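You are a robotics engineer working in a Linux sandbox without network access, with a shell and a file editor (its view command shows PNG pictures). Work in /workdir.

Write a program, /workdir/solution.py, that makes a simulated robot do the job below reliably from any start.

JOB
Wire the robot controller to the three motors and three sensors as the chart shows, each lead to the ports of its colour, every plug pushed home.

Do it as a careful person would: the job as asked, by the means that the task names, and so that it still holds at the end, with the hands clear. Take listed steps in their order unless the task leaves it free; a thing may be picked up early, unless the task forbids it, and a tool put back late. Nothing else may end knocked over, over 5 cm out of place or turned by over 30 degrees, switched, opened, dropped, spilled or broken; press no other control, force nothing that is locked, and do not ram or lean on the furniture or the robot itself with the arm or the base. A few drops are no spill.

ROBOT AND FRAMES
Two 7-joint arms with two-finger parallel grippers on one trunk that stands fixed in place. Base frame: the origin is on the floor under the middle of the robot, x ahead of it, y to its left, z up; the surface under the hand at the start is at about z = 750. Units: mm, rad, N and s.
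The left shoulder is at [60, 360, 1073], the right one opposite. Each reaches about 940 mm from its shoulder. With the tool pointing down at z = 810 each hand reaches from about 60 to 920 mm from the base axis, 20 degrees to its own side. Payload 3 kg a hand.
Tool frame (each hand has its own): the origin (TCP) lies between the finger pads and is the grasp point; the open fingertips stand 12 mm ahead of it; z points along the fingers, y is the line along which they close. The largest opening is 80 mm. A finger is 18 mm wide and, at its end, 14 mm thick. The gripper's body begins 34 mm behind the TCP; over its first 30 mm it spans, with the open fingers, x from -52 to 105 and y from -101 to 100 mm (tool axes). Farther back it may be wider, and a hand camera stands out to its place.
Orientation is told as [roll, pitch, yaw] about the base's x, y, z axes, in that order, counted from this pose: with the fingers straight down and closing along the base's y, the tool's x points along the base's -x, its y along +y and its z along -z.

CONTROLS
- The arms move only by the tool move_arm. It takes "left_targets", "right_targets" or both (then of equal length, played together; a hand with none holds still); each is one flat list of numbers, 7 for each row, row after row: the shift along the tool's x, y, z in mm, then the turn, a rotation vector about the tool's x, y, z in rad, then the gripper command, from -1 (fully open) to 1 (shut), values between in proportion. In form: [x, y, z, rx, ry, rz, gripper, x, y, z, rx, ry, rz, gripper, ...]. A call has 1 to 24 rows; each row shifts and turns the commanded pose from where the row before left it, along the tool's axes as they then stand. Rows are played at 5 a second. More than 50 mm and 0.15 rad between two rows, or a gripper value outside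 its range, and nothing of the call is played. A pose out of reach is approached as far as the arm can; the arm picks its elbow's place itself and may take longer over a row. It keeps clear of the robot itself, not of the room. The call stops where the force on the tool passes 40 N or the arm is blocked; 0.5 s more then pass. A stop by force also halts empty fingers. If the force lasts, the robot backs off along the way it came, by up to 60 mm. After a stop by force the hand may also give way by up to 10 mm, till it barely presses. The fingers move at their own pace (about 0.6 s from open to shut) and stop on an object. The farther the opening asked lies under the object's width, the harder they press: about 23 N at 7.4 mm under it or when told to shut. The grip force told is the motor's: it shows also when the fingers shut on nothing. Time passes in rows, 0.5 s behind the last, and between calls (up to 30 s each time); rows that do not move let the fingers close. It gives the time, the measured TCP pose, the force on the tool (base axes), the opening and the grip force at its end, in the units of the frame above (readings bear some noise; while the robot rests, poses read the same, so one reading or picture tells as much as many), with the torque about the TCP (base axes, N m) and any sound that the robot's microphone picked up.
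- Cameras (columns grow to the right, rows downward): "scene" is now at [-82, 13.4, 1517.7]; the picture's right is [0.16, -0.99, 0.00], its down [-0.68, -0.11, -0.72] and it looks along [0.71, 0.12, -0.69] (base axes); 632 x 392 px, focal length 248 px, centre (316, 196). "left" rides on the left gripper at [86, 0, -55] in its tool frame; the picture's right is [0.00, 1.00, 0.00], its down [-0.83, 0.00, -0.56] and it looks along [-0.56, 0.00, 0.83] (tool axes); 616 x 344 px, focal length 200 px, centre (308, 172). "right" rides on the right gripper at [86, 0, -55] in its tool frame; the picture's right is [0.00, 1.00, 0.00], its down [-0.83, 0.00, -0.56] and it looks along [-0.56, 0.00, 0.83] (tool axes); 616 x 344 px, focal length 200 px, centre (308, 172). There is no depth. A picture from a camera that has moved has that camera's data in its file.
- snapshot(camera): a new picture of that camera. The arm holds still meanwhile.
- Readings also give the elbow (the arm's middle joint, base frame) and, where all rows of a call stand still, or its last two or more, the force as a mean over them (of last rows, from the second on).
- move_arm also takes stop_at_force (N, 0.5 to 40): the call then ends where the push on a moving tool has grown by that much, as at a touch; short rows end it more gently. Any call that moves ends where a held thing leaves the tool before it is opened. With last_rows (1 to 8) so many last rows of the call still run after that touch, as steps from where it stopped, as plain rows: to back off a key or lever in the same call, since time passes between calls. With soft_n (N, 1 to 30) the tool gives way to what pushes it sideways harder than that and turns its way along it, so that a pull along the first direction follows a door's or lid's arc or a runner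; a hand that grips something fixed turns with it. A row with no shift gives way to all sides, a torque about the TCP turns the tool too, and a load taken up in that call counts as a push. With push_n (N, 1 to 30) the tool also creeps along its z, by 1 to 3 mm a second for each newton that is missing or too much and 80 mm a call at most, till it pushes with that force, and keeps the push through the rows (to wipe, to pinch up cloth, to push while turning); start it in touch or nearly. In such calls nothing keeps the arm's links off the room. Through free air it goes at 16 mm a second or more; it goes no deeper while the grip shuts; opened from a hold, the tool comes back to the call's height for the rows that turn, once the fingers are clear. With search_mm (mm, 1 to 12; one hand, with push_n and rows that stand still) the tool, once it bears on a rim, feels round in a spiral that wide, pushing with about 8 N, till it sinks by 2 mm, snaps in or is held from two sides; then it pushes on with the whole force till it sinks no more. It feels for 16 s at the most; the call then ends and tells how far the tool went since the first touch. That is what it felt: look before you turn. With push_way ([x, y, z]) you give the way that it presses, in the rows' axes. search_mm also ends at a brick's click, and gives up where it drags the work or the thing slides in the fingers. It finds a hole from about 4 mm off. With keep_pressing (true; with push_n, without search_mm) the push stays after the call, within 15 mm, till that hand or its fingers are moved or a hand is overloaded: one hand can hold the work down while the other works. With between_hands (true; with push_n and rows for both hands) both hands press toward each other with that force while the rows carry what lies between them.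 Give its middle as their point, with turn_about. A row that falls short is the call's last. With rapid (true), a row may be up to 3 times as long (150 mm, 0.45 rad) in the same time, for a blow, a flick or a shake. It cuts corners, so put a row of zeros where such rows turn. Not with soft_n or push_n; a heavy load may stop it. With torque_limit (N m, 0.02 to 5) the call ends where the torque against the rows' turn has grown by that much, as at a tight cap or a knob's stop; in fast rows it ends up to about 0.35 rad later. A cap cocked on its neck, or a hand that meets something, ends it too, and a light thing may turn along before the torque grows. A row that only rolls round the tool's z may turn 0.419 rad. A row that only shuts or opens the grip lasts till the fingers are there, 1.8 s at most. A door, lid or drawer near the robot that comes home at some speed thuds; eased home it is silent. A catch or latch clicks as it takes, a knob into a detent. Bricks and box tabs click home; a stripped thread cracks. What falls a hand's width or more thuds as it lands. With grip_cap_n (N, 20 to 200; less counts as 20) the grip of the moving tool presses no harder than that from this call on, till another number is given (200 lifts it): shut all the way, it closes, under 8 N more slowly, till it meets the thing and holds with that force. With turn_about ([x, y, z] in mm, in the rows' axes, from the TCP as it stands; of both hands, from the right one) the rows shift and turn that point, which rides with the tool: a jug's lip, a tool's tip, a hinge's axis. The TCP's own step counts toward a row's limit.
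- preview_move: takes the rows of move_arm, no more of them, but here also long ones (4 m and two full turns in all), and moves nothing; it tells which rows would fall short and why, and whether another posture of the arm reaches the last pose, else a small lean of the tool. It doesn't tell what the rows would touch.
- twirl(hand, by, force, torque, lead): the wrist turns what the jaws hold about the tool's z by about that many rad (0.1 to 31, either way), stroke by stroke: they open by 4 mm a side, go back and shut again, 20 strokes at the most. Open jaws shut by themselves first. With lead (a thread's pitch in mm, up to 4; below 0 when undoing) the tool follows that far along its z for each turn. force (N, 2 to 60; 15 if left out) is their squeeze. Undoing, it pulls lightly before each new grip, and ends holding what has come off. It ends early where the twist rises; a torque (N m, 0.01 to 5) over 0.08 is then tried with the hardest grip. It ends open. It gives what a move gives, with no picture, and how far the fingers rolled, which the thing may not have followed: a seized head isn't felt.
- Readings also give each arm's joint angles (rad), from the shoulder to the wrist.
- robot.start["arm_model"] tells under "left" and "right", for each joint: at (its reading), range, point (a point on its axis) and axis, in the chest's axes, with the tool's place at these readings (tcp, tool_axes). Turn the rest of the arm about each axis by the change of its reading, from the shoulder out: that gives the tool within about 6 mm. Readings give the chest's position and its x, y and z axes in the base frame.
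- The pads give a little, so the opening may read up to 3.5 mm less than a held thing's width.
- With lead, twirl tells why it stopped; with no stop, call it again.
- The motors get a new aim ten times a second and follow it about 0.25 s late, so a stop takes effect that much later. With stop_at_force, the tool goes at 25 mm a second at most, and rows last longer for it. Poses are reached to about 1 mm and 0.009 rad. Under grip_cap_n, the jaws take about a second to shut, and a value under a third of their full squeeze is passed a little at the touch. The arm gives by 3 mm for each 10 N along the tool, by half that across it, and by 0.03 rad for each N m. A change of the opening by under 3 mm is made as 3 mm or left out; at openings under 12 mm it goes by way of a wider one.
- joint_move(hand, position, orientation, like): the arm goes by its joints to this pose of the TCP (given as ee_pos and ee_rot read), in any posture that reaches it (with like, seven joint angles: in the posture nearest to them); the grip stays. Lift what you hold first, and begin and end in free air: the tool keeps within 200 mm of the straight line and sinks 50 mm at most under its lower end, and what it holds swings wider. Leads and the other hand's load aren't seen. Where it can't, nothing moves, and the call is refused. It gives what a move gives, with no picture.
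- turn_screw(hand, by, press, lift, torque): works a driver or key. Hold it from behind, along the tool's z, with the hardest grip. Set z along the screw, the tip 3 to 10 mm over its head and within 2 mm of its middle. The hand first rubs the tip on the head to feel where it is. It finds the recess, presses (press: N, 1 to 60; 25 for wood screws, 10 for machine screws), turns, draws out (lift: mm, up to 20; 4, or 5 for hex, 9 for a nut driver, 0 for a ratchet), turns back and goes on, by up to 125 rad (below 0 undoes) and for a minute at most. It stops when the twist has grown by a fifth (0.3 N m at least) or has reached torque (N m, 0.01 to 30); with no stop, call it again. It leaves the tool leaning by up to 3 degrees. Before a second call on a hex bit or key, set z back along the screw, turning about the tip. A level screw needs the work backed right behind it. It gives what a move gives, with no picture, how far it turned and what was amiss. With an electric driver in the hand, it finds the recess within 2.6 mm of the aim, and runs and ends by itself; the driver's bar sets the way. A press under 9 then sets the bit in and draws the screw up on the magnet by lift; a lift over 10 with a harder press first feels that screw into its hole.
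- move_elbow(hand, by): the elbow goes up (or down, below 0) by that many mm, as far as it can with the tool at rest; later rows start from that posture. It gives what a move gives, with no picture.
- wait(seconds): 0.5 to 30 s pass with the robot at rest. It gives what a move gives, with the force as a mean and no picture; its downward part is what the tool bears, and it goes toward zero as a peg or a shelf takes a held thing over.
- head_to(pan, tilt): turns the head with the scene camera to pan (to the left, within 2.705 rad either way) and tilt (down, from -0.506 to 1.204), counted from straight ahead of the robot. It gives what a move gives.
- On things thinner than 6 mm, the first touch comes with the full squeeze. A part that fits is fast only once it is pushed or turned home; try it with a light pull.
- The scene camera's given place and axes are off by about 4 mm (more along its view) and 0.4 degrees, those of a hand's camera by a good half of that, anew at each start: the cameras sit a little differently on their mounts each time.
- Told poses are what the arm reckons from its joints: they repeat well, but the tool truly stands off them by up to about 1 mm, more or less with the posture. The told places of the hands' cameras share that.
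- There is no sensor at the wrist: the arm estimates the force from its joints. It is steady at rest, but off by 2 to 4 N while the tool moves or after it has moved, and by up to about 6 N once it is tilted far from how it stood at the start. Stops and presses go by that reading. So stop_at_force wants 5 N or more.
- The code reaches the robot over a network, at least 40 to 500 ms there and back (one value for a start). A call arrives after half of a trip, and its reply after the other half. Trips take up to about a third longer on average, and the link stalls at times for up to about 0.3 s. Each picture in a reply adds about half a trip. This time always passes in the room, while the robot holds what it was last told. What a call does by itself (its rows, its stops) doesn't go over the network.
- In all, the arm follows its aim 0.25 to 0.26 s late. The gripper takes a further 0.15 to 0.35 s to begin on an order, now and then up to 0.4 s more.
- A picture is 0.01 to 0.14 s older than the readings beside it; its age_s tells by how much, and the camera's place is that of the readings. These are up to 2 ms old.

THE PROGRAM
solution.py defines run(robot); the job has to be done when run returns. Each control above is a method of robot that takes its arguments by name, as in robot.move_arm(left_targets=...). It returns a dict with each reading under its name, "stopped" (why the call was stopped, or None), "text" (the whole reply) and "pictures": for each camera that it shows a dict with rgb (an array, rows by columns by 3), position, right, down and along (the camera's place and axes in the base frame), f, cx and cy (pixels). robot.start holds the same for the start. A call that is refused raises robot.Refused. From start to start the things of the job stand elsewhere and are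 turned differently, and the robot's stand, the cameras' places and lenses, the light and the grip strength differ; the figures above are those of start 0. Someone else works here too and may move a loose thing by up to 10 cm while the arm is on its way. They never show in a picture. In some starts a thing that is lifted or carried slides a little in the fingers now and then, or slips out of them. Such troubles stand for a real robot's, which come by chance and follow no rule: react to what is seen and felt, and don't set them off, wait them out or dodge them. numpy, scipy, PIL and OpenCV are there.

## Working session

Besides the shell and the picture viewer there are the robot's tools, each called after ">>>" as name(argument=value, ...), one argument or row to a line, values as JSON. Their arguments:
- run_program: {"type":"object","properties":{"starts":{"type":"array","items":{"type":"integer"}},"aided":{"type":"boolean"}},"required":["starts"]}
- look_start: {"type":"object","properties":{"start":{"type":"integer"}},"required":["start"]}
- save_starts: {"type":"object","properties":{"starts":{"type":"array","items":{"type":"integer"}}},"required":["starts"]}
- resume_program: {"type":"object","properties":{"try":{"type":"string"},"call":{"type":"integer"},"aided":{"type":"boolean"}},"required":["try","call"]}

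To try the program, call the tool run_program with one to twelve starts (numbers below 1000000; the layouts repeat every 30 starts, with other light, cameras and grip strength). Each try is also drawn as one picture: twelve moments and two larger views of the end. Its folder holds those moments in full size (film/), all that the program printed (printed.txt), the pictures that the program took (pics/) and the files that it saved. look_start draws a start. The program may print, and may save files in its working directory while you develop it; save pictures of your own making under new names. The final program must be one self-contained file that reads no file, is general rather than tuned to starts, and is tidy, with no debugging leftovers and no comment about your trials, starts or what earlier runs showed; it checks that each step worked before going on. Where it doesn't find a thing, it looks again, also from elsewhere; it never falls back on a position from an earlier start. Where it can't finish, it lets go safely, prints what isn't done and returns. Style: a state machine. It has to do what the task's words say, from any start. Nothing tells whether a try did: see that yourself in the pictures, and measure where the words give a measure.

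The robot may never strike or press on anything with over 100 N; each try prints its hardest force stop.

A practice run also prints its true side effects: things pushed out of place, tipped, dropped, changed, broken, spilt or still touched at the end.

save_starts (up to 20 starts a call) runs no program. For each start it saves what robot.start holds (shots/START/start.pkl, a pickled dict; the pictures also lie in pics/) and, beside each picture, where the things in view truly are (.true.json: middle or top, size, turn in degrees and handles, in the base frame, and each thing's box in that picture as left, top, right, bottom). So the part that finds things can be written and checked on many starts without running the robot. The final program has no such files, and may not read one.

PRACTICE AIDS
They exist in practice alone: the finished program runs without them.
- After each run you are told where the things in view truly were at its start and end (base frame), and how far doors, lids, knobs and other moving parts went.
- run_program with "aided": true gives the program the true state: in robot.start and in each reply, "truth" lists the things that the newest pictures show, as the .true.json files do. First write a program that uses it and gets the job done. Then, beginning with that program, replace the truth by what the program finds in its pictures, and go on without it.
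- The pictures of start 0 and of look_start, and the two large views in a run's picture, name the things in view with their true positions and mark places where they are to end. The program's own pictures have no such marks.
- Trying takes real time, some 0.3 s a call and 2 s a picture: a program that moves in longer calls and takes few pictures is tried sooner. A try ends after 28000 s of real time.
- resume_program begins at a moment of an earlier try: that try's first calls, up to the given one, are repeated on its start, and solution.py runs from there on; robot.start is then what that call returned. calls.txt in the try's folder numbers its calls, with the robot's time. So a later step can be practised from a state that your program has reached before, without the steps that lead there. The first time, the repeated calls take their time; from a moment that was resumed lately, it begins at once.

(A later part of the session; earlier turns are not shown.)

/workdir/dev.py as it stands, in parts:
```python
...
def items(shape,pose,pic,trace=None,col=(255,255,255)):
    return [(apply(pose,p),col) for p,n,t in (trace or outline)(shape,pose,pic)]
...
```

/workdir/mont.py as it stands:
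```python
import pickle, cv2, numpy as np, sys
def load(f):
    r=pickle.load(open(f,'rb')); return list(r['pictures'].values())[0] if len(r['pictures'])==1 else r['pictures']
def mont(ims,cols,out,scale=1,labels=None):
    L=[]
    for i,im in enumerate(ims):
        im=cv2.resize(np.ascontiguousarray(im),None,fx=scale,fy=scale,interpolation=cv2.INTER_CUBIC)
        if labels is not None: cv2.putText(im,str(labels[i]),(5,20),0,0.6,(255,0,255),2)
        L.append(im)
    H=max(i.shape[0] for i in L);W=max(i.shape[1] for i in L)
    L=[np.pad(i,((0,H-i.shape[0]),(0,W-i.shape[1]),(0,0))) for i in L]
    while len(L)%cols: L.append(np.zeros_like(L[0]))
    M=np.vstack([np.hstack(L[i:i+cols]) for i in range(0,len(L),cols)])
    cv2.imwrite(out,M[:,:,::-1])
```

```bash
cd /workdir; cat dbg.py; cat rl.py; cat st1.py; ls runs/019_start0 | head -30; tail -30 runs/019_start0/printed.txt
```

```text
# ======== dev only
import pickle as _pk, functools as _ft
np.set_printoptions(precision=1, suppress=True, linewidth=220)
LOG = open("log.txt", "w")
def log(*a):
    print(*a, file=LOG); LOG.flush()
def ps(p):
    e = np.degrees(Rotation.from_matrix(p[:3, :3]).as_euler("xyz"))
    return f"({p[0,3]:.1f},{p[1,3]:.1f},{p[2,3]:.1f}|r{e[0]:.0f} p{e[1]:.0f} y{e[2]:.0f})"
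def hs(p): return ps(p @ frame(turn=FINGERS_DOWN))
CALL = [0]; LAST = {}; SHOTS = []
_play = Arm.play
def play(self, rows, **o):
    ok = _play(self, rows, **o); CALL[0] += (len(rows) + 23) // 24
    log(f"     {self.side[0]} {len(rows)}r {o.get('stop_at_force','')} ->", hs(self.pose), "F", self.force, "w", self.opening, "t", LAST.get("time"), "q", self.joints[[0, 1, 2, 4, 6]], self.heard, (self.stopped or "")[:75], LAST.get("extra", ""))
    return ok
Arm.play = play
_read = Arm.read
def read(self, reply):
    h = self.heard; _read(self, reply); LAST["time"] = reply["time"]; h = self.heard[len(h):]
    if "pop" in h or "thud" in h: SEQ.append("(" + h[7:] + ")")
    if "out of reach" in reply["text"] and SEQ[-1:] != ["(reach)"]: SEQ.append("(reach)")
    if "left the tool" in (self.stopped or ""): SEQ.append("(slip)")
    LAST["extra"] = " | ".join(l[:260] for l in reply["text"].splitlines() if not l.startswith(("left_", "right_", "left joints", "right joints", "chest", "head pan", "time", "heard", "stopped", "stops so far")))
Arm.read = read
def look(self):
    r = self.robot.snapshot(camera=self.side); CALL[0] += 1; self.listen(r)
    if "heard" in r["text"]: log("     snapshot", r["text"][:200].replace("\n", " ")); SEQ.append("(snapshot sound)")
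    shot = r["pictures"][self.side]
    p = Picture(shot, self.mount, self.opening); p.n = len(SHOTS); p.truth = r.get("truth")
    SHOTS.append(1)
    _pk.dump(dict(shot=shot, mount=self.mount, opening=self.opening, truth=p.truth), open(f"p{p.n:03d}.pkl", "wb"))
    log(f"     pic {p.n}")
    return p
Arm.look = look
_fp = fit_plug
QUIET = [0]
def fit_plug(kind, colour, start, pictures, *a, **k):
    r = _fp(kind, colour, start, pictures, *a, **k)
    if not QUIET[0]: log(f"     fit {colour} {kind} {ps(r.pose)} score {r.score:.2f} moved", untwist(invert(start) @ r.pose)[:3])
    return r
def _quiet(f):
    def g(*a, **k):
        QUIET[0] += 1
        try: return f(*a, **k)
        finally: QUIET[0] -= 1
    return g
_pip = _quiet(plug_in_port)
SHORT = {}
def plug_in_port(port, pictures):
    r = _pip(port, pictures); SHORT[port] = r; return r
_si = _quiet(Scene.__init__)
def si(self, pictures, ports):
    _si(self, pictures, ports); self.numbers = [p.n for p in pictures]
    log("   filled", "".join("1" if p.filled else "0" for p in ports), "short", [round(float(SHORT[p]), 1) for p in ports if SHORT.get(p) is not None], "pics", [p.n for p in pictures])
    for p in sorted(self.loose, key=lambda p: -p.pose[1, 3]): log(f"   plug {p.colour[0]}{p.kind[0]} {ps(p.pose)} {p.score:.2f}")
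Scene.__init__ = si
def pn(port): return f"{port.colour[0]}{port.kind[0]}{'C' if port.on_controller else 'D'}"
def pl(g):
    rel = invert(resting(g.plug))
    return (f"{pn(g.port)} {g.cost:.2f} {g.arm.side[0]} {hs(g.way[-1])} open {g.opening} back {-apply(rel, g.way[-1][:3, 3])[0]:.0f} land {-apply(rel, g.way[0][:3, 3])[0]:.0f} side {apply(rel, g.way[0][:3, 3])[1]:.0f} skew {np.degrees(heading(g.way[-1]) - angles(g.plug.pose)[2]):.0f} ret {np.linalg.norm(g.retreat):.0f}"
            + ("" if g.goal is None else f" goal {hs(g.goal)}"))
OPT = []
_best = Planner.best
def best(self):
    r = _best(self); OPT.append(pl(r) if r else pn(self.port) + " none"); return r
Planner.best = best
_ta = troubles_ahead
TR = []
def troubles_ahead(planners):
    r = _ta(planners); TR[:] = r; OPT.clear(); return r
SEQ = []; ROUNDS = []
def _wrap(name):
    f = getattr(Wiring, name)
    def g(self):
        log(f"{name.upper()} call {CALL[0]} t {LAST.get('time')}", pl(self.plan) if name == "approach" else pn(self.port) if name == "press" else "")
        if name in ("approach", "press", "finish") and self.scene:
            p = self.plan if name == "approach" else None
            ROUNDS.append(dict(call=CALL[0], name=name, text=pl(p) if p else name, pics=self.scene.numbers, way=p and p.way, opening=p and p.opening, goal=p and p.goal, retreat=p and p.retreat,
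                               plugs=[tuple(q) for q in self.scene.loose], filled=[q.filled for q in self.ports], port=self.port and self.ports.index(self.port), ports=[(q.kind, q.colour, q.pose, q.on_controller) for q in self.ports]))
            _pk.dump(ROUNDS, open("rounds.pkl", "wb"))
        r = f(self)
        if name == "choose":
            for t, o in zip(TR, OPT): log(f"   option {t:.2f} {o}")
            OPT.clear()
        if name == "find_rig": log("  ports", [(p.colour[0] + p.kind[0], p.pose[:2, 3].round(1).tolist()) for p in self.ports])
        if name == "approach": SEQ.append(f"{len(ROUNDS) - 1}:" + ("" if self.plan.goal is None else "MV:") + pn(self.port) + ("" if len(self.plan.way) == 1 else "^" if self.plan.way[0][2, 3] > min(w[2, 3] for w in self.plan.way) + 4 else "~"))
        elif name == "press": SEQ.append(f"{len(ROUNDS) - 1}:PRESS:" + pn(self.port))
        elif name not in ("survey", "choose", "calibrate", "find_rig"): SEQ.append(name[:3])
        return r
    setattr(Wiring, name, g)
for _s in State:
    if _s is not State.DONE: _wrap(_s.name.lower())
_sight = Wiring.sight
def sight(self):
    t = _sight(self)
    if t is not None:
        e = untwist(invert(t) @ self.arm.pose @ self.held @ frame([NOSE, 0, 0]))
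        log("     sight nose", e[:3], "deg", np.degrees(e[3:]), "port", t[:3, 3], "held", ps(frame(turn=euler(0, -0.314, 0) @ FINGERS_DOWN) @ self.held))
    return t
Wiring.sight = sight
_run = run
def run(robot):
    try: _run(robot)
    finally:
        s = " ".join(SEQ).replace(" gra car ins rel", "+").replace(" gra mov let", ">").replace(" let", "/")
        log(s); print(s)
import sys,re,glob,pickle
# rl.py run start round[,round]  : log of these rounds (approach .. before survey)
run,st=sys.argv[1:3]; ks=[int(k) for k in sys.argv[3].split(',')]
f=(glob.glob(f'/workdir/runs/{int(run):03d}_start{st}/log.txt') or glob.glob(f'/workdir/runs/{int(run):03d}_start{st}_*/log.txt'))[0]
k=-1;on=False
for l in open(f):
    m=re.match(r'([A-Z_]+) call (\d+)',l)
    if m:
        if m.group(1) in('APPROACH','PRESS','FINISH'): k+=1; on=k in ks
        if m.group(1)=='SURVEY': on=False
    if on:
        l=l.rstrip().replace('the force on the tool changed by as much as','TOUCH').replace('-0 ','0 ').replace('     ','  ').replace('(left hand): ','').replace('(right hand): ','')
        l=re.sub(r' \| ?(left|right)_mean force: \[[^]]*\]','',l); l=re.sub(r' t [\d.]+','',l); l=re.sub(r' +',' ',l)
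        print(l[:170])
import re,glob,sys
import numpy as np
rows=[]
for f in sorted(glob.glob(f'runs/{sys.argv[1]}_start*/log.txt')):
    st=None; s=f.split('start')[1].split('/')[0]; last=None; prev=None
    for l in open(f):
        m=re.match(r'([A-Z_]+) call (\d+)',l)
        if m: st=m.group(1); call=m.group(2)
        if st=='APPROACH' and m: who=l.split()[5]
        if st=='INSERT':
            m=re.search(r'sight nose \[\s*(\S+)\s+(\S+)\s+(\S+?)\s*\]',l)
            if m: nose=[float(x) for x in m.groups()]; x0=prev
        m=re.match(r'     [lr] (\d+)r (\d*) -> \(([-\d.]+),.*F \[\s*(\S+)',l)
        if m:
            prev=float(m.group(3))
            if st=='INSERT' and m.group(2) in('20','30'):
                rows.append((s,call,who,m.group(2),nose[0]+prev-x0,float(m.group(4)),'snap' in l,'stopped' in l,nose[1],nose[2]))
R=[r for r in rows if r[6]]
d=np.array([r[4] for r in R]); print('snap',len(R),'depth',np.percentile(d,[0,5,25,50,75,95,100]).round(1),'F',np.percentile([r[5] for r in R],[0,5,50,95,100]), 'at30',sum(r[3]=='30' for r in R))
for r in rows:
    if not r[6] or r[3]=='30': print(*[round(x,1) if isinstance(x,float) else x for x in r])
calls.txt
film
film.png
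log.txt
p000.pkl
p001.pkl
p002.pkl
p003.pkl
p004.pkl
p005.pkl
p006.pkl
p007.pkl
p008.pkl
p009.pkl
p010.pkl
p011.pkl
p012.pkl
p013.pkl
p014.pkl
p015.pkl
p016.pkl
p017.pkl
p018.pkl
p019.pkl
p020.pkl
p021.pkl
p022.pkl
p023.pkl
p024.pkl
p025.pkl
0:bsC+ 1:bsD+ 2:ymD+ 3:bmD+ 4:bmC+ 5:ymC~+ (reach) 6:rmC+ (reach) 7:rmD+ (reach) 8:rsD^+ 9:rsC+ (reach) 10:ysD~ gra car ins put/ 11:ysD~+ 12:ysC^+ fin
```

```bash
cd /workdir; for s in 0 13 22 2; do echo "== $s"; tail -1 runs/019_start$s/log.txt; grep "filled" runs/019_start$s/log.txt | cut -c1-130; done; python st1.py 019
```

```text
== 0
0:bsC+ 1:bsD+ 2:ymD+ 3:bmD+ 4:bmC+ 5:ymC~+ (reach) 6:rmC+ (reach) 7:rmD+ (reach) 8:rsD^+ 9:rsC+ (reach) 10:ysD~ gra car ins put/ 11:ysD~+ 12:ysC^+ fin
   filled 000000000000 short [] pics [4, 5, 6, 7, 8, 9, 10, 11, 12, 13, 14, 15, 16]
   filled 000000001000 short [-0.4] pics [20, 21, 22, 23, 24, 25, 26, 27, 28, 29, 30, 31]
   filled 000000001001 short [-0.6, -0.5] pics [35, 36, 37, 38, 39, 40, 41, 42, 43, 44, 45, 46]
   filled 010000001001 short [1.2, -0.8, 0.5] pics [50, 51, 52, 53, 54, 55, 56, 57, 58, 59, 60]
   filled 011000001001 short [0.9, 0.2, -0.8, 0.1] pics [64, 65, 66, 67, 68, 69, 70, 71, 72, 73, 74]
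   filled 011001001001 short [1.1, 0.3, 0.1, -0.8, -0.1] pics [78, 79, 80, 81, 82, 83, 84, 85, 86, 87, 88]
   filled 011011001001 short [0.5, 0.0, -0.5, 0.6, -0.3, -0.2] pics [93, 94, 95, 96, 97, 98, 99, 100, 101, 102, 103]
   filled 011011001001 short [0.5, 0.0, -0.5, 0.6, -0.3, -0.3] pics [93, 94, 95, 96, 97, 98, 99, 100, 101, 102, 103, 104, 105, 106
   filled 011111001001 short [1.5, 0.0, -0.8, -0.1, 0.5, -0.4, -0.3] pics [114, 115, 116, 117, 118, 119, 120, 121, 122, 123, 124]
   filled 111111001001 short [-0.6, 1.1, 0.0, -0.9, -0.0, 0.3, -0.3, -0.4] pics [130, 131, 132, 133, 134, 135, 136, 137, 138, 139]
   filled 111111001011 short [-0.6, 1.1, 0.0, -0.9, -1.0, 0.4, 1.5, -0.6, -0.8] pics [144, 145, 146, 147, 148, 149]
   filled 111111101011 short [-0.6, 1.1, 0.0, -1.0, 0.1, 0.0, -1.2, 2.6, -0.6, -0.8] pics [153, 154, 155, 156, 157]
   filled 111111101011 short [-0.3, 0.7, 0.0, -1.0, 0.1, 0.0, -1.2, 2.6, -0.6, -0.6] pics [153, 154, 155, 156, 157, 158, 159, 160,
   filled 111111101011 short [-0.3, 0.7, 0.0, -1.0, 0.1, -0.5, -0.9, 1.7, -0.5, -0.6] pics [173, 174, 175, 176]
   filled 111111101111 short [-0.3, 0.7, 0.0, -1.0, 0.1, -0.2, -0.5, 1.8, -0.4, -0.4, -0.6] pics [181, 182, 183, 184]
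   filled 111111111111 short [-0.3, 1.2, -0.1, -0.9, -0.0, 0.3, -0.7, -0.4, 2.5, 0.0, -1.0, -0.6] pics [189, 190, 191, 192, 193, 1
== 13
0:ysD+ 1:MV:ysC> 2:ymC+ 3:ymD+ 4:rmC+ 5:rmD+ 6:rsC+ 7:rsD~+ 8:ysC+ 9:bsD+ 10:bsC~+ 11:bmC~+ 12:bmD^ gra (pop) car ins put (pop)/ 13:MV:rmC> 14:MV:bmD> 15:MV:ymC^ gra/ 16:MV:ymC> 17:rmC+ 18:ymC^+ 19:bmD+ fin
   filled 000000000000 short [] pics [4, 5, 6, 7, 8, 9, 10, 11, 12, 13, 14, 15, 16]
   filled 000000000100 short [-0.2] pics [20, 21, 22, 23, 24, 25, 26, 27, 28, 29, 30]
   filled 000000000100 short [0.2] pics [32, 33, 34, 35, 36, 37, 38, 39, 40, 41, 42]
   filled 000010000100 short [1.6, -0.1] pics [46, 47, 48, 49, 50, 51, 52, 53, 54, 55, 56]
   filled 010010000100 short [-0.1, 0.3, -0.4] pics [60, 61, 62, 63, 64, 65, 66, 67, 68, 69, 70]
   filled 010110000100 short [-0.9, -0.0, 1.8, -0.2] pics [74, 75, 76, 77, 78, 79, 80, 81, 82, 83, 84]
   filled 110110000100 short [-0.2, -0.1, -0.6, 1.1, -0.2] pics [88, 89, 90, 91, 92, 93, 94, 95, 96, 97, 98]
   filled 110110100100 short [-0.2, 0.0, -0.8, 0.4, -0.8, 0.7] pics [102, 103, 104, 105, 106, 107, 108, 109, 110]
   filled 110110100110 short [-0.2, -0.4, -0.5, -0.5, -2.8, 0.0, -0.7] pics [115, 116, 117, 118, 119, 120, 121, 122, 123]
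   filled 110110110110 short [-0.2, -0.1, -1.0, 0.8, -0.9, -1.6, 0.2, -0.5] pics [128, 129, 130, 131, 132, 133, 134, 135, 136]
   filled 110110110111 short [-0.2, 0.0, -0.4, -1.0, -2.9, -1.9, 0.0, -0.4, -0.3] pics [140, 141, 142, 143, 144, 145, 146, 147, 14
   filled 110110111111 short [-0.2, -0.1, -0.4, -0.5, -3.3, -1.9, -0.8, -0.2, -0.2, -0.2] pics [153, 154, 155, 156, 157, 158, 159,
   filled 110111111111 short [-0.2, 0.6, -0.3, 1.8, 0.5, -0.8, 0.2, -1.0, -0.2, -0.2, -0.2] pics [165, 166, 167, 168, 169]
   filled 110001111111 short [-0.1, -0.1, 0.0, -0.6, -1.4, -0.8, -0.6, -0.6, -0.4] pics [177, 178, 179, 180, 181, 182, 183, 184, 1
   filled 110001111111 short [-0.7, -0.4, 0.1, -0.3, -0.2, -0.4, -0.6, -0.6, -0.4] pics [190, 191, 192, 193, 194, 195]
   filled 110001111111 short [-0.7, 0.1, -0.1, -0.2, -0.4, -0.6, -0.6, -0.6, -0.4] pics [196, 197, 198, 199, 200]
   filled 110001111111 short [-0.7, 0.5, 3.6, -0.4, -0.3, -0.5, -0.6, -0.6, -0.4] pics [202, 203, 204, 205, 206]
   filled 110001111111 short [-0.7, 0.4, 3.1, -0.5, -0.1, -0.0, -0.6, -0.6, -0.4] pics [208, 209, 210, 211, 212]
   filled 110101111111 short [-0.7, 0.4, -0.8, 3.2, -0.5, -0.7, -0.8, -0.6, -0.6, -0.4] pics [216, 217, 218, 219, 220]
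   filled 110111111111 short [-0.7, 0.0, -0.3, 1.3, 3.5, -0.6, -0.2, -0.8, -0.6, -0.6, -0.4] pics [225, 226, 227, 228, 229]
   filled 111111111111 short [-0.3, -0.1, -0.3, -0.2, 1.3, 3.2, -0.7, -1.9, -0.3, 0.8, -0.3, -0.3] pics [233, 234, 235, 236, 237, 
== 22
0:bsD+ 1:bmC+ 2:rsD+ 3:MV:bsC> 4:rsC+ 5:bsC+ 6:ymC+ 7:bmD+ 8:rmD+ 9:rmC+ 10:ymD+ 11:ysD~+ 12:MV:ysC^ gra/ 13:MV:ysC^ gra/ 14:MV:ysC^ gra/ 15:MV:ysC^ gra/ 16:MV:ysC~> 17:MV:ysC^> 18:MV:ysC^> 19:MV:ysC^> (pop) 20:ysD+ 21:ysC+ fin
   filled 000000000000 short [] pics [4, 5, 6, 7, 8, 9, 10, 11, 12, 13, 14, 15, 16]
   filled 000000000001 short [-0.8] pics [20, 21, 22, 23, 24, 25, 26, 27, 28, 29, 30]
   filled 000001000001 short [-0.4, -0.8] pics [34, 35, 36, 37, 38, 39, 40, 41, 42, 43]
   filled 000001000011 short [0.4, 0.5, 0.2] pics [48, 49, 50, 51, 52, 53, 54, 55, 56, 57]
   filled 000001000011 short [0.1, 0.4, 0.0] pics [58, 59, 60, 61, 62, 63, 64, 65, 66, 67]
   filled 000001000011 short [0.1, 0.5, -0.5] pics [58, 59, 60, 61, 62, 63, 64, 65, 66, 67, 68]
   filled 000001100011 short [-0.0, -0.9, 0.1, -0.8] pics [72, 73, 74, 75, 76, 77, 78, 79, 80, 81, 82]
   filled 000001101011 short [0.1, -0.8, -0.5, -0.1, -0.7] pics [86, 87, 88, 89, 90, 91, 92, 93, 94, 95, 96]
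   filled 000011101011 short [0.2, -0.2, -1.0, -1.1, 1.5, -0.8] pics [100, 101, 102, 103, 104, 105, 106, 107, 108, 109, 110]
   filled 001011101011 short [0.2, -0.2, 0.4, -1.0, -1.1, -0.3, -0.9] pics [115, 116, 117, 118, 119, 120, 121, 122, 123, 124, 125]
   filled 101011101011 short [-0.6, -0.1, -0.2, 0.0, -1.0, -0.9, -0.4, -0.9] pics [129, 130, 131, 132, 133, 134, 135, 136, 137, 13
   filled 101111101011 short [-0.3, -0.7, -0.5, 0.5, -0.2, -1.0, -1.0, -0.2, -0.7] pics [143, 144, 145, 146, 147, 148, 149, 150, 1
   filled 111111101011 short [0.1, 0.4, -0.1, -0.6, 0.2, 0.3, -0.7, -1.1, 0.1, -0.4] pics [156, 157, 158, 159, 160, 161, 162, 163,
   filled 111111101111 short [0.1, 0.4, -0.1, -0.6, 0.2, 0.0, -0.3, -0.5, 1.2, -0.0, -0.4] pics [171, 172, 173, 174, 175, 176]
   filled 111111101111 short [0.1, 0.4, -0.1, -0.6, 0.2, -0.2, -0.4, -0.6, 0.9, 0.1, -0.7] pics [177, 178, 179, 180, 181, 182]
   filled 111111101111 short [0.1, 0.4, -0.1, -0.6, 0.2, -0.2, -0.8, -0.6, 0.6, 0.0, 0.1] pics [183, 184, 185, 186, 187]
   filled 111111101111 short [0.1, 0.4, -0.1, -0.6, 0.2, -0.6, -0.7, -1.0, 0.1, 0.3, 0.3] pics [188, 189, 190, 191, 192]
   filled 111111101111 short [0.1, 0.4, -0.1, -0.6, -0.2, -0.3, -0.8, -0.6, -0.9, -0.3, -0.7] pics [193, 194, 195, 196, 197]
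   filled 111111101111 short [0.1, 0.4, -0.1, -0.6, -0.2, -0.6, -0.8, 0.9, 1.2, 0.3, 0.6] pics [198, 199, 200, 201, 202]
   filled 111111101111 short [0.1, 0.4, -0.1, -0.6, -0.2, -0.6, -0.8, 0.9, 1.6, 0.3, -0.1] pics [198, 199, 200, 201, 202, 203]
   filled 111111101111 short [0.1, 0.4, -0.1, -0.6, -0.2, -0.3, -0.5, 0.5, 2.0, 0.6, -0.5] pics [204, 205, 206, 207, 208, 209]
   filled 111111101111 short [0.1, 0.4, -0.1, -0.6, -0.2, -0.4, -0.8, 0.9, 1.5, -0.1, -0.2] pics [210, 211, 212, 213, 214, 215]
   filled 111111101011 short [-0.3, 0.6, -0.4, -0.9, 0.0, 0.3, -0.3, 1.8, 0.4, -0.3] pics [217, 218, 219, 220, 221, 222, 223, 224,
   filled 111111101111 short [-0.3, 0.6, -0.4, -0.9, 0.0, -0.2, -0.5, 1.3, 0.3, 0.6, -0.7] pics [233, 234, 235, 236, 237, 238, 239
   filled 111111111111 short [-0.3, 0.5, -0.3, -0.8, 0.2, 0.7, 0.6, -0.5, 1.7, 0.7, 0.5, -0.2] pics [244, 245, 246, 247, 248, 249,
== 2
0:ysD gra (slip) car put/ 1:rmC+ 2:rmD+ 3:ysC+ 4:ymD+ 5:bsD+ 6:MV:ymC^> 7:ymC+ 8:bsC+ 9:bmD~+ 10:MV:bmC> 11:rsC^+ 12:MV:rsD~> 13:MV:ysD^> 14:ysD+ 15:rsD^+ (reach) fin
   filled 000000000000 short [] pics [4, 5, 6, 7, 8, 9, 10, 11, 12, 13, 14, 15, 16]
   filled 000000000000 short [] pics [18, 19, 20, 21, 22, 23, 24, 25, 26, 27, 28]
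   filled 000100000000 short [-0.7] pics [32, 33, 34, 35, 36, 37, 38, 39, 40, 41, 42]
   filled 100100000000 short [-1.6, -0.6] pics [46, 47, 48, 49, 50, 51, 52, 53, 54, 55, 56]
   filled 100100010000 short [0.7, -0.9, -0.6] pics [60, 61, 62, 63, 64, 65, 66, 67, 68, 69]
   filled 110100010000 short [-0.0, 0.4, -0.7, -0.0] pics [73, 74, 75, 76, 77, 78, 79, 80, 81, 82]
   filled 110100010001 short [-0.0, 0.1, -0.9, 0.6, -1.2] pics [86, 87, 88, 89, 90, 91, 92, 93, 94]
   filled 110100010001 short [-0.0, -1.0, -0.5, 0.8, -1.1] pics [96, 97, 98, 99, 100, 101, 102, 103]
   filled 110110010001 short [-0.0, -1.0, -0.7, -0.2, -0.5, -1.0] pics [109, 110, 111, 112, 113, 114, 115, 116]
   filled 110110011001 short [-0.0, -0.1, -0.9, -0.5, -0.2, -0.9, -0.5] pics [120, 121, 122, 123, 124, 125, 126, 127]
   filled 111110011001 short [-0.0, -0.5, -1.8, -0.6, 0.1, 1.3, -0.6, -1.0] pics [133, 134, 135, 136, 137, 138, 139, 140]
   filled 111110011001 short [-0.0, -0.5, -1.8, -0.6, -1.0, 0.1, -1.2, -0.8] pics [142, 143, 144, 145, 146, 147]
   filled 111110011001 short [-0.0, -0.5, -0.4, -0.6, -1.0, 0.1, -1.2, -0.8] pics [142, 143, 144, 145, 146, 147, 148]
   filled 111110111001 short [-0.0, -0.5, -0.1, -0.4, -1.0, -0.9, 2.0, -0.0, -1.4] pics [153, 154, 155, 156, 157, 158, 159]
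   filled 111110111001 short [-0.0, -0.5, -0.1, -1.0, -0.3, -2.1, 2.7, -0.8, -1.4] pics [160, 161, 162, 163, 164, 165]
   filled 111110111001 short [-0.0, -0.5, -0.1, -0.8, 0.0, -0.4, 0.4, -0.1, -1.0] pics [166, 167, 168, 169, 170, 171]
   filled 111110111001 short [-0.9, 0.9, -0.6, -0.7, -0.4, -0.4, 0.4, -0.1, -1.2] pics [166, 167, 168, 169, 170, 171, 172, 173, 17
   filled 111110111101 short [-0.9, 0.9, -0.6, -0.7, -0.4, -1.2, -0.3, -0.4, -0.0, -1.0] pics [186, 187, 188, 189, 190, 191]
   filled 111110111101 short [-0.3, 0.6, -0.1, -0.7, -0.8, -1.2, -0.3, -0.4, 0.1, -0.9] pics [186, 187, 188, 189, 190, 191, 192, 1
   filled 111110111111 short [-0.3, 0.6, -0.1, -0.9, -0.4, -0.8, -0.5, -0.3, 1.0, -0.6, -0.7] pics [208, 209, 210, 211, 212, 213]
   filled 111110111111 short [-0.4, 0.7, 0.1, -0.9, -1.0, -0.8, -0.5, -0.3, 0.8, 0.1, -0.1] pics [208, 209, 210, 211, 212, 213, 21
   filled 111110111111 short [-0.3, -0.3, -0.5, -0.2, -0.4, -1.5, -1.4, -0.0, 0.4, -1.4, -1.8] pics [225, 226, 227, 228, 229, 230,
   filled 111110111111 short [-0.1, 0.5, 0.9, 0.4, 0.9, -2.1, -0.1, -0.3, -0.3, -0.8, 0.8] pics [242, 243, 244, 245, 246, 247, 248
   filled 111110111111 short [-0.5, 0.1, -0.5, -0.1, -0.2, -1.1, -0.5, -0.1, -0.3, -0.2, -0.3] pics [259, 260, 261, 262, 263, 264,
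snap 146 depth [ 7.6  8.1  9.3 10.  10.9 13.3 15.7] F [-29.3   -10.5    -1.8     0.375   2.5  ] at30 4
0 237 ymC 20 8.1 6.8 False True -0.3 0.2
0 237 ymC 30 10.3 -26.3 True False -0.3 0.2
0 288 rmC 20 6.9 1.4 False True -0.4 -0.3
0 288 rmC 30 11.4 -24.5 True False -0.4 -0.3
18 252 bmC 20 6.7 -3.8 False True 0.3 -0.6
18 252 bmC 30 10.8 -29.3 True False 0.3 -0.6
4 80 rmC 20 6.3 -2.7 False True -0.4 0.1
4 80 rmC 30 10.4 -5.5 True True -0.4 0.1
5 317 rmD 20 -0.5 -2.2 False True -0.1 -0.0
```

```bash
cd /workdir; python rl.py 19 0 0; echo; python rl.py 19 13 12,13,14,15,16 | grep -v "pic \|fit "
```

```text
APPROACH call 37 bsC 0.07 r (697.9,-146.7,765.4|r0 p-18 y-28) open 27.0 back 3 land 3 side 0 skew 0 ret 0
 r 8r -> (698.1,-147.5,821.2|r0 p-18 y-28) F [-0.2 -1.1 0.6] w 36.9 q [ 0.7 0.7 -0.3 -0.1 1. ]
 pic 17
 fit blue sensor (701.6,-150.0,757.3|r1 p1 y-28) score 0.71 moved [ 1.8 -1.2 0.7]
GRASP call 39
 r 1r -> (698.9,-148.1,815.2|r0 p-18 y-28) F [-0.5 -0.1 0.3] w 27.0 q [ 0.7 0.7 -0.3 -0.1 1. ]
 r 6r 8 -> (699.0,-149.1,787.7|r0 p-18 y-28) F [0.1 0.6 0. ] w 27.0 q [ 0.6 0.8 -0.3 -0.1 1. ]
 r 12r 8 -> (698.3,-148.8,765.1|r0 p-18 y-28) F [ 0.8 -2.2 1.1] w 26.8 q [ 0.6 0.8 -0.3 -0.1 1. ]
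 r 2r -> (698.3,-148.8,765.1|r0 p-18 y-28) F [-0.2 -1.6 0.2] w 14.1 q [ 0.6 0.8 -0.3 -0.1 1. ]
CARRY call 43
 r 20r 14 -> (748.9,21.5,801.4|r0 p-18 y0) F [-0.8 0.5 1.1] w 14.1 q [ 0.6 1. -0.1 -0.1 0.7]
INSERT call 44
 pic 18
 fit blue sensor (750.7,20.9,794.5|r0 p1 y0) score 0.53 moved [-2.1 -0.1 0.6]
 sight nose [-19.3 0.6 -1.3] deg [-0.3 1. -0.2] port [795. 21. 795.2] held (1.4,-0.1,-7.0|r0 p1 y-0)
 r 4r 10 -> (764.1,20.3,801.6|r0 p-19 y1) F [ 0.2 -1. -0.6] w 14.1 q [ 0.6 1. -0.1 -0.1 0.6]
 pic 19
 fit blue sensor (765.8,19.8,794.9|r0 p0 y1) score 0.57 moved [-0.2 0. 0.1]
 sight nose [-3.7 -0. -0.5] deg [-0.3 0.3 0.3] port [794.6 20.6 795.1] held (1.2,-0.0,-6.9|r0 p1 y-0)
 r 24r 20 -> (777.7,20.7,802.5|r0 p-19 y0) F [-1.8 -1.1 -0.9] w 14.1 q [ 0.6 1.1 -0.1 -0.1 0.6] heard: snap stopped in row 23 TOUCH
RELEASE call 48
 r 2r -> (777.7,20.7,802.5|r0 p-19 y0) F [-1.3 -0.6 0. ] w 18.1 q [ 0.6 1.1 -0.1 -0.1 0.6]
 r 9r -> (758.0,20.1,862.3|r0 p-19 y0) F [ 0.1 -1.9 -0.4] w 18.1 q [ 0.6 0.9 -0.1 -0.1 0.6]

APPROACH call 455 bmD 2.39 l (647.5,173.6,765.9|r0 p-22 y0) open 23.0 back 9 land 76 side -15 skew -7 ret 26
 l 7r -> (647.4,174.1,820.6|r0 p-22 y0) F [-0.7 -0.4 0.2] w 39.9 q [-0. 0.6 0.3 -1.1 1.2]
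GRASP call 457
 l 4r -> (583.7,149.5,823.4|r0 p-22 y14) F [-0.6 0.1 0.2] w 22.8 q [ 0.1 0.4 0.2 -1.2 1.6]
 l 6r 8 -> (583.7,150.3,795.6|r0 p-22 y14) F [-0.4 0.2 0.5] w 22.8 q [ 0.2 0.5 0.1 -1.2 1.7]
 l 12r 8 -> (583.0,149.8,773.2|r0 p-22 y14) F [-0.2 0.3 0. ] w 22.8 q [ 0.2 0.6 0.1 -1.3 1.8]
 l 2r -> (583.1,149.8,773.3|r0 p-21 y14) F [-0.2 0.4 0.1] w 25.7 q [ 0.2 0.6 0.1 -1.3 1.8]
 l 34r 10 -> (587.9,165.8,766.3|r0 p-22 y10) F [-0.2 -0.2 0.5] w 25.7 q [ 0.2 0.6 0.1 -1.4 1.8] stopped in row 13 TOUCH
 l 19r 10 -> (638.0,173.0,765.9|r0 p-22 y1) F [-3.9 0.1 -1.9] w 25.7 q [ 0.1 0.7 0.1 -1.3 1.4] stopped in row 19 the force on the tool passed its limit at 40
 l 2r -> (638.0,173.0,766.0|r0 p-22 y1) F [-5.1 2.3 -1.3] w 17.2 q [ 0.1 0.7 0.1 -1.3 1.4]
CARRY call 466
 l 18r 14 -> (636.4,296.5,804.4|r0 p-22 y0) F [-0.5 0. -0.1] w 16.8 q [-0.2 0.5 0.1 -1.2 1.1] heard: pop
INSERT call 467
 sight nose [-10.5 1.3 -0.9] deg [0.2 1.9 0. ] port [695.7 295.5 795.9] held (22.6,0.1,-10.2|r0 p6 y0)
 l 2r 10 -> (642.3,294.7,803.3|r0 p-24 y0) F [-2. 0. -1.4] w 16.8 q [-0.1 0.6 0. -1.3 1.2]
 sight nose [-0.5 -0.9 0. ] deg [ 0.1 -0.6 -0.1] port [695.6 295.8 795.3] held (26.2,0.2,-11.1|r0 p6 y0)
 l 1r 10 -> (639.5,295.2,803.4|r0 p-24 y0) F [-0.5 0.2 -0.6] w 16.8 q [-0.1 0.6 0.1 -1.2 1.2]
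 sight nose [ 1. -0.1 -1.2] deg [ 0.1 -0.3 -0. ] port [695.8 295.3 795.8] held (30.7,-0.1,-12.1|r0 p5 y0)
 l 2r 10 -> (634.2,296.2,805.2|r-1 p-23 y0) F [-0.2 -0.8 -1.6] w 17.2 q [-0.1 0.5 0.1 -1.2 1.2]
 sight nose [-7.9 0.6 0.3] deg [-0.6 0.9 0. ] port [695.7 295.8 795.6] held (27.1,0.1,-11.3|r0 p6 y0)
 l 2r 10 -> (638.3,295.5,804.0|r0 p-24 y0) F [-0.3 -0.4 -0.7] w 17.2 q [-0.1 0.6 0. -1.3 1.2]
PUT_BACK call 475
 l 10r 14 -> (617.8,172.7,829.8|r0 p-22 y0) F [-1.1 1.2 -0.5] w 17.2 q [ 0. 0.5 0.2 -1.1 1.2]
 l 21r 8 -> (618.7,172.6,767.1|r0 p-22 y0) F [-0.3 0.4 -0.7] w 17.2 q [ 0.2 0.6 0.1 -1.3 1.5]
LET_GO call 477
 l 2r -> (618.7,172.7,767.2|r0 p-22 y0) F [-0.3 0.5 -0.5] w 26.1 q [ 0.2 0.6 0.1 -1.3 1.5]
 l 25r 6 -> (632.9,172.0,813.5|r0 p-22 y0) F [-4.1 -0.3 -3.8] w 26.1 q [ 0. 0.6 0.2 -1.1 1.2] stopped in row 14 TOUCH
 l 15r 6 -> (634.6,173.2,817.0|r0 p-22 y1) F [-4.8 0.3 -4.7] w 26.1 q [ 0. 0.5 0.2 -1.1 1.2] stopped in row 5 TOUCH w
 l 15r 9 -> (635.9,173.2,821.8|r0 p-21 y1) F [-5.9 -0.6 -6. ] w 26.1 q [ 0. 0.5 0.2 -1. 1.2] stopped in row 6 TOUCH w
 l 15r 14 -> (640.8,172.4,829.7|r0 p-21 y1) F [-0.4 0.1 -1.4] w 26.1 q [-0. 0.5 0.3 -1. 1.1] heard: pop stopped in row 6 TOUCH w
APPROACH call 512 rmC 3.22 l (612.5,322.0,762.8|r0 p-3 y-1) open 23.0 back 43 land 43 side 52 skew -84 ret 0 goal (534.6,277.0,762.8|r0 p-3 y-1)
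 r 7r -> (449.5,-479.9,1028.8|r0 p-1 y0) F [ 0.9 -0.1 0. ] w 79.9 q [ 0.8 -0.8 -1. -0.7 0.3]
 l 9r -> (612.5,322.7,818.4|r0 p-3 y-0) F [0.5 0.4 0.3] w 39.9 q [-0.3 0.5 0.4 -0.4 0.3]
GRASP call 514
 l 1r -> (612.5,322.5,812.5|r0 p-3 y-1) F [0.3 1.6 1. ] w 23.1 q [-0.3 0.5 0.4 -0.4 0.3]
 l 6r 8 -> (612.6,321.8,785.1|r0 p-3 y-1) F [-0.5 0. 1.8] w 23.1 q [-0.3 0.6 0.4 -0.5 0.4]
 l 12r 8 -> (612.7,321.5,763.7|r0 p-3 y-0) F [-2.1 1.1 4.5] w 22.8 q [-0.3 0.6 0.3 -0.5 0.4]
 l 2r -> (612.1,321.9,763.8|r0 p-3 y-0) F [-2.4 -0.1 3.5] w 16.8 q [-0.3 0.6 0.3 -0.5 0.4] stopped in row 1 the force on the tool passed its limit at 40
MOVE_ASIDE call 518
 l 26r 7 -> (534.1,275.2,770.7|r0 p-3 y-0) F [ 0.2 0.6 -1. ] w 3.3 q [-0.2 0.5 0.3 -0.5 0.6]
 l 2r 8 -> (534.3,275.5,765.4|r0 p-3 y-0) F [ 0.1 0. -0.7] w 3.3 q [-0.2 0.5 0.3 -0.6 0.6]
LET_GO call 521
 l 2r -> (534.4,275.5,765.3|r0 p-3 y-0) F [ 0.1 0.1 -0.6] w 26.1 q [-0.2 0.5 0.3 -0.6 0.6]
 l 29r 6 -> (564.6,275.2,881.2|r0 p-3 y-0) F [ 1. -0.4 -0.4] w 26.1 q [-0.4 0.2 0.5 -0.2 0.3]
APPROACH call 536 bmD 1.90 l (590.7,168.7,762.8|r0 p-3 y20) open 23.0 back 60 land 60 side -1 skew 5 ret 0 goal (503.7,145.4,762.8|r0 p-3 y20)
 l 7r -> (591.8,168.7,817.8|r0 p-3 y20) F [-0.1 -0.7 0.5] w 39.9 q [-0.1 0.5 0.4 -0.5 1. ]
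GRASP call 537
 l 1r -> (590.7,167.8,813.0|r0 p-3 y20) F [-0.3 -0.4 1.7] w 23.1 q [-0.1 0.5 0.4 -0.5 1.1]
 l 6r 8 -> (591.5,168.7,784.2|r0 p-3 y20) F [-0.1 0.4 0.4] w 23.1 q [-0.1 0.6 0.4 -0.5 1.1]
 l 11r 8 -> (590.4,168.6,763.9|r0 p-3 y20) F [-0.4 0.9 2.6] w 22.8 q [-0. 0.6 0.3 -0.6 1.1]
 l 2r -> (590.3,168.6,763.9|r0 p-3 y20) F [-0.6 0.2 1. ] w 3.0 q [-0. 0.6 0.3 -0.6 1.1]
MOVE_ASIDE call 541
 l 26r 7 -> (502.9,144.8,773.0|r0 p-3 y20) F [0.1 1.3 0.6] w 3.0 q [ 0.1 0.5 0.3 -0.6 1.3]
 l 3r 8 -> (503.3,145.0,765.1|r0 p-3 y20) F [-0.6 0.5 1. ] w 3.0 q [ 0.1 0.5 0.3 -0.6 1.3]
LET_GO call 544
 l 2r -> (503.2,145.0,765.1|r0 p-3 y20) F [-0.6 0.5 1. ] w 25.7 q [ 0.1 0.5 0.3 -0.6 1.3]
 l 29r 6 -> (533.0,145.4,880.4|r0 p-3 y20) F [0.2 0. 0.7] w 25.7 q [-0.1 0.3 0.6 -0.3 1. ]
APPROACH call 557 ymC 2.83 l (630.3,139.6,765.6|r0 p-17 y-17) open 36.0 back 24 land 21 side 22 skew 15 ret 0 goal (543.4,162.9,765.6|r0 p-17 y-17)
 l 7r -> (631.7,139.2,821.6|r0 p-18 y-17) F [-0.3 -0.3 0.6] w 39.6 q [-0.1 0.6 0.4 -0.8 0.7]
GRASP call 559
 l 2r -> (645.4,154.9,830.6|r0 p-17 y-17) F [-0.7 -0.1 -1.3] w 35.6 q [-0.1 0.6 0.4 -0.8 0.6]
 l 6r 8 -> (646.3,155.7,803.2|r0 p-17 y-16) F [0.3 0. 1.5] w 35.6 q [-0.1 0.6 0.3 -0.8 0.7]
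 l 11r 8 -> (646.1,154.9,792.5|r0 p-17 y-16) F [-0.8 0.5 4.9] w 35.6 q [-0.1 0.7 0.3 -0.8 0.7] stopped in row 11 TOUCH
LET_GO call 562
 l 2r -> (645.8,154.8,792.2|r0 p-17 y-16) F [0.2 0.2 5.4] w 35.6 q [-0.1 0.7 0.3 -0.8 0.7]
 l 20r 6 -> (646.2,155.6,876.9|r0 p-17 y-17) F [-0.8 0.2 -0.3] w 35.6 q [-0.2 0.5 0.5 -0.6 0.5]
APPROACH call 574 ymC 3.43 l (621.6,148.2,764.8|r0 p-3 y-31) open 30.0 back 35 land 35 side 3 skew 0 ret 0 goal (534.7,171.5,764.8|r0 p-3 y-31)
 l 8r -> (622.7,147.8,818.6|r0 p-3 y-31) F [-0.3 0.6 1. ] w 39.9 q [-0.3 0.7 0.7 -0.7 0.2]
GRASP call 576
 l 1r -> (623.9,147.7,815.3|r0 p-3 y-34) F [0.1 0.1 0.4] w 30.0 q [-0.3 0.7 0.7 -0.7 0.2]
 l 6r 8 -> (623.7,147.1,787.1|r0 p-3 y-34) F [-0.5 0.2 0.5] w 30.0 q [-0.3 0.7 0.6 -0.7 0.2]
 l 12r 8 -> (623.2,148.2,764.3|r0 p-3 y-34) F [-0.5 -0.5 0.9] w 30.0 q [-0.2 0.8 0.6 -0.8 0.3]
 l 2r -> (623.3,148.2,764.4|r0 p-3 y-33) F [ 0. -0.6 1.1] w 3.3 q [-0.2 0.8 0.6 -0.8 0.3]
MOVE_ASIDE call 580
 l 26r 7 -> (535.2,172.1,773.7|r0 p-3 y-32) F [ 1. 0.3 -0.3] w 3.3 q [-0.3 0.6 0.6 -0.8 0.4]
 l 3r 8 -> (535.3,172.1,768.0|r0 p-3 y-32) F [1. 1. 1.3] w 3.3 q [-0.3 0.6 0.5 -0.8 0.4] stopped in row 3 TOUCH w
LET_GO call 583
 l 2r -> (535.1,171.6,768.1|r0 p-3 y-32) F [ 0.3 -0.1 1.1] w 26.1 q [-0.3 0.6 0.5 -0.8 0.4]
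 l 28r 6 -> (566.0,172.4,879.4|r0 p-3 y-32) F [-0.1 -0.4 0.1] w 26.1 q [-0.5 0.4 0.8 -0.5 0.1]
```

```bash
cd /workdir; ls runs/019_start0 | grep -v "^p[0-9]"; cat dev.py | head -60; python - <<'E'
import pickle
d=pickle.load(open('runs/019_start0/p157.pkl','rb'))
t=d['truth']; print(type(t), len(t)); 
x=t[0] if isinstance(t,list) else list(t.items())[0]; print(str(x)[:600])
E
```

```text
calls.txt
film
film.png
log.txt
pics
printed.txt
rounds.pkl
solution.py
import glob, pickle, json, numpy as np, cv2
from mont import mont
def src(names=None):
    return ''.join(open(f).read() for f in sorted(glob.glob('/workdir/src/*.py')))
exec(src())
np.set_printoptions(precision=2,suppress=True,linewidth=200)
def show(pic,items,centre=None,half=(40,30),zoom=6,gam=0.8):
    """items: list of (world points, colour); crop about centre, flipped upright"""
    im=(np.clip(pic.rgb/1.9,0,1)**gam*255).astype(np.uint8)
    if centre is None: x0=y0=0; H,W=im.shape[:2]
    else:
        c=pic.project(centre).astype(int); W,H=2*half[0],2*half[1]
        x0=int(np.clip(c[0]-half[0],0,616-W)); y0=int(np.clip(c[1]-half[1],0,344-H))
    im=cv2.resize(im[y0:y0+H,x0:x0+W],None,fx=zoom,fy=zoom,interpolation=cv2.INTER_CUBIC)
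    for X,col in items:
        for q in (pic.project(X).reshape(-1,2)+0.5-[x0,y0])*zoom-0.5:
            cv2.circle(im,tuple(np.round(q).astype(int).tolist()),1 if zoom>2 else 0,col,-1)
    return np.ascontiguousarray(im[::-1,::-1])
def items(shape,pose,pic,trace=None,col=(255,255,255)):
    return [(apply(pose,p),col) for p,n,t in (trace or outline)(shape,pose,pic)]
def survey(st):
    import glob
    d=glob.glob(f'/workdir/runs/010_start{st}/survey.pkl')[0]
    S=pickle.load(open(d,'rb'))
    s0=pickle.load(open(f'/workdir/shots/{st}/start.pkl','rb'))
    mounts={h:find_mount(Picture(s0['pictures'][h],MOUNT,80.0)).pose for h in ('left','right')}
    for s in S: s['P']=Picture(s['pic'],mounts[s['hand']],s['read'][s['hand']+'_width'])
    return S
def tintmap(p):
    im=np.zeros(p.rgb.shape,np.float32)
    for n,c in dict(red=(255,0,0),yellow=(255,255,0),blue=(0,100,255),bench=(0,90,0),black=(120,0,120)).items():
        im+=p.tint(n)[...,None]*np.array(c)
    im[p.hidden>0]=im[p.hidden>0]*0.5+60
    return np.ascontiguousarray(np.clip(im,0,255).astype(np.uint8)[::-1,::-1])
def rundir(run,st): return glob.glob(f'/workdir/runs/{int(run):03d}_start{st}*')[0] if not glob.glob(f'/workdir/runs/{int(run):03d}_start{st}') else f'/workdir/runs/{int(run):03d}_start{st}'
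def pic(run,st,n):
    d=pickle.load(open(f'{rundir(run,st)}/p{n:03d}.pkl','rb'))
    p=Picture(d['shot'],d['mount'],d['opening']); p.truth=d['truth']; p.raw=d['shot']['rgb']; return p
def truth(p,name='plug'):
    t=p.truth['things'] if isinstance(p.truth,dict) else p.truth
    return [(x['name'],x['centre'],x.get('yaw',-90)+90,x.get('tilt')) for x in t if name in x['name']]
import re
def surveys(run,st):
    """list of (call, [pic numbers]) for each SURVEY; and ports"""
    out=[];state=None;ports=None
    for l in open(rundir(run,st)+'/log.txt'):
        m=re.match(r'([A-Z_]+) call (\d+)',l)
        if m:
            state=m.group(1)
            if state=='SURVEY': out.append((int(m.group(2)),[]))
        if l.startswith('  ports'): ports=eval(l[7:])
        m=re.match(r'     pic (\d+)',l)
        if m and state=='SURVEY': out[-1][1].append(int(m.group(1)))
    C={'r':'red','y':'yellow','b':'blue'};K={'m':'motor','s':'sensor'}
    return out,[Port(K[n[1]],C[n[0]],frame([*xy,PORT_Z]),3<=i<9) for i,(n,xy) in enumerate(ports)]
RGB={'red':(255,40,40),'yellow':(255,230,0),'blue':(60,120,255)}
def mapimg(M,zoom=3,pts=()):
    im=np.zeros(M.cables['red'].shape+(3,),np.float32)+25
    for c in COLOURS:
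        t=M.cables[c]; im+=(t>0)[...,None]*np.array(RGB[c])*0.6+(t[...,None]/50)*110
<class 'list'> 16
{'name': 'red motor lead', 'centre': [675.0, 318.0, 777.0], 'corners': [[631.0, 278.0, 766.0], [756.0, 190.0, 795.0], [756.0, 446.0, 795.0], [670.0, 396.0, 775.0]], 'top_z': 795.0}
```

```bash
cd /workdir; cat > tp.py <<'E'
import sys,pickle,glob
# tp.py run start name-substring : true poses over time of the plugs with that name (only changes)
run,st,name=sys.argv[1:4]
d=(glob.glob(f'runs/{int(run):03d}_start{st}') or glob.glob(f'runs/{int(run):03d}_start{st}_*'))[0]
last={}
for f in sorted(glob.glob(d+'/p[0-9]*.pkl')):
    t=pickle.load(open(f,'rb'))['truth']
    for x in t or []:
        if name in x['name'] and 'plug' in x['name']:
            v=(tuple(x['centre']),x.get('yaw'),x.get('tilt'))
            if last.get(x['name'])!=v and abs(x['centre'][2]-795)<4: print(f[-7:-4],x['name'],v,{k:x[k] for k in x if k not in('name','centre','yaw','tilt','box','corners','size')})
            last[x['name']]=v
E
python tp.py 19 0 "blue sensor" | head -40; python tp.py 19 13 "blue motor" | head -40
```

```text
166 blue sensor plug ((778.0, 19.0, 794.0), -87.0, 93) {'foot_top_z': [785.0, 803.0]}
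186 blue sensor plug ((777.0, 21.0, 794.0), -90.0, 92) {'foot_top_z': [786.0, 803.0]}
189 blue sensor plug ((777.0, 21.0, 794.0), -91.0, 91) {'foot_top_z': [786.0, 803.0]}
163 blue motor plug ((661.0, 125.0, 796.0), -89.0, 90) {'foot_top_z': [788.0, 803.0]}
164 blue motor plug ((666.0, 123.0, 794.0), -89.0, 91) {'foot_top_z': [786.0, 802.0]}
165 blue motor plug ((680.0, 123.0, 795.0), -90.0, 90) {'foot_top_z': [787.0, 803.0]}
166 blue motor plug ((680.0, 123.0, 795.0), -90.0, 90) {'foot_top_z': [787.0, 803.0]}
167 blue motor plug ((680.0, 123.0, 795.0), -90.0, 90) {'foot_top_z': [787.0, 803.0]}
168 blue motor plug ((680.0, 123.0, 795.0), -90.0, 90) {'foot_top_z': [787.0, 803.0]}
169 blue motor plug ((680.0, 123.0, 795.0), -90.0, 90) {'foot_top_z': [787.0, 803.0]}
170 blue motor plug ((680.0, 123.0, 795.0), -90.0, 90) {'foot_top_z': [787.0, 803.0]}
171 blue motor plug ((680.0, 123.0, 795.0), -90.0, 90) {'foot_top_z': [787.0, 803.0]}
172 blue motor plug ((657.0, 298.0, 796.0), -85.0, 90) {'foot_top_z': [788.0, 803.0]}
172 blue motor plug ((680.0, 123.0, 795.0), -90.0, 91) {'foot_top_z': [787.0, 803.0]}
173 blue motor plug ((663.0, 296.0, 796.0), -85.0, 92) {'foot_top_z': [788.0, 804.0]}
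173 blue motor plug ((680.0, 123.0, 795.0), -90.0, 91) {'foot_top_z': [787.0, 803.0]}
174 blue motor plug ((660.0, 297.0, 795.0), -85.0, 91) {'foot_top_z': [787.0, 803.0]}
174 blue motor plug ((680.0, 123.0, 795.0), -90.0, 91) {'foot_top_z': [787.0, 803.0]}
175 blue motor plug ((654.0, 297.0, 797.0), -85.0, 91) {'foot_top_z': [789.0, 805.0]}
175 blue motor plug ((680.0, 123.0, 795.0), -90.0, 91) {'foot_top_z': [787.0, 803.0]}
176 blue motor plug ((680.0, 123.0, 795.0), -90.0, 91) {'foot_top_z': [787.0, 803.0]}
177 blue motor plug ((680.0, 123.0, 795.0), -90.0, 91) {'foot_top_z': [787.0, 803.0]}
178 blue motor plug ((680.0, 123.0, 795.0), -90.0, 91) {'foot_top_z': [787.0, 803.0]}
179 blue motor plug ((680.0, 123.0, 795.0), -90.0, 91) {'foot_top_z': [787.0, 803.0]}
180 blue motor plug ((680.0, 123.0, 795.0), -90.0, 91) {'foot_top_z': [787.0, 803.0]}
181 blue motor plug ((680.0, 123.0, 795.0), -90.0, 91) {'foot_top_z': [787.0, 803.0]}
182 blue motor plug ((680.0, 123.0, 795.0), -90.0, 91) {'foot_top_z': [787.0, 803.0]}
183 blue motor plug ((680.0, 123.0, 795.0), -90.0, 91) {'foot_top_z': [787.0, 803.0]}
184 blue motor plug ((680.0, 123.0, 795.0), -90.0, 91) {'foot_top_z': [787.0, 803.0]}
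185 blue motor plug ((680.0, 123.0, 795.0), -90.0, 91) {'foot_top_z': [787.0, 803.0]}
186 blue motor plug ((680.0, 123.0, 795.0), -90.0, 91) {'foot_top_z': [787.0, 803.0]}
187 blue motor plug ((680.0, 123.0, 795.0), -90.0, 91) {'foot_top_z': [787.0, 803.0]}
188 blue motor plug ((680.0, 123.0, 795.0), -90.0, 91) {'foot_top_z': [787.0, 803.0]}
189 blue motor plug ((680.0, 123.0, 795.0), -90.0, 91) {'foot_top_z': [787.0, 803.0]}
190 blue motor plug ((680.0, 123.0, 795.0), -90.0, 91) {'foot_top_z': [787.0, 803.0]}
191 blue motor plug ((680.0, 123.0, 795.0), -90.0, 91) {'foot_top_z': [787.0, 803.0]}
192 blue motor plug ((680.0, 123.0, 795.0), -90.0, 91) {'foot_top_z': [787.0, 803.0]}
193 blue motor plug ((680.0, 123.0, 795.0), -90.0, 91) {'foot_top_z': [787.0, 803.0]}
194 blue motor plug ((680.0, 123.0, 795.0), -90.0, 91) {'foot_top_z': [787.0, 803.0]}
195 blue motor plug ((680.0, 123.0, 795.0), -90.0, 91) {'foot_top_z': [787.0, 803.0]}
196 blue motor plug ((680.0, 123.0, 795.0), -90.0, 91) {'foot_top_z': [787.0, 803.0]}
197 blue motor plug ((680.0, 123.0, 795.0), -90.0, 91) {'foot_top_z': [787.0, 803.0]}
198 blue motor plug ((680.0, 123.0, 795.0), -90.0, 91) {'foot_top_z': [787.0, 803.0]}Exception ignored on flushing sys.stdout:
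BrokenPipeError: [Errno 32] Broken pipe
```

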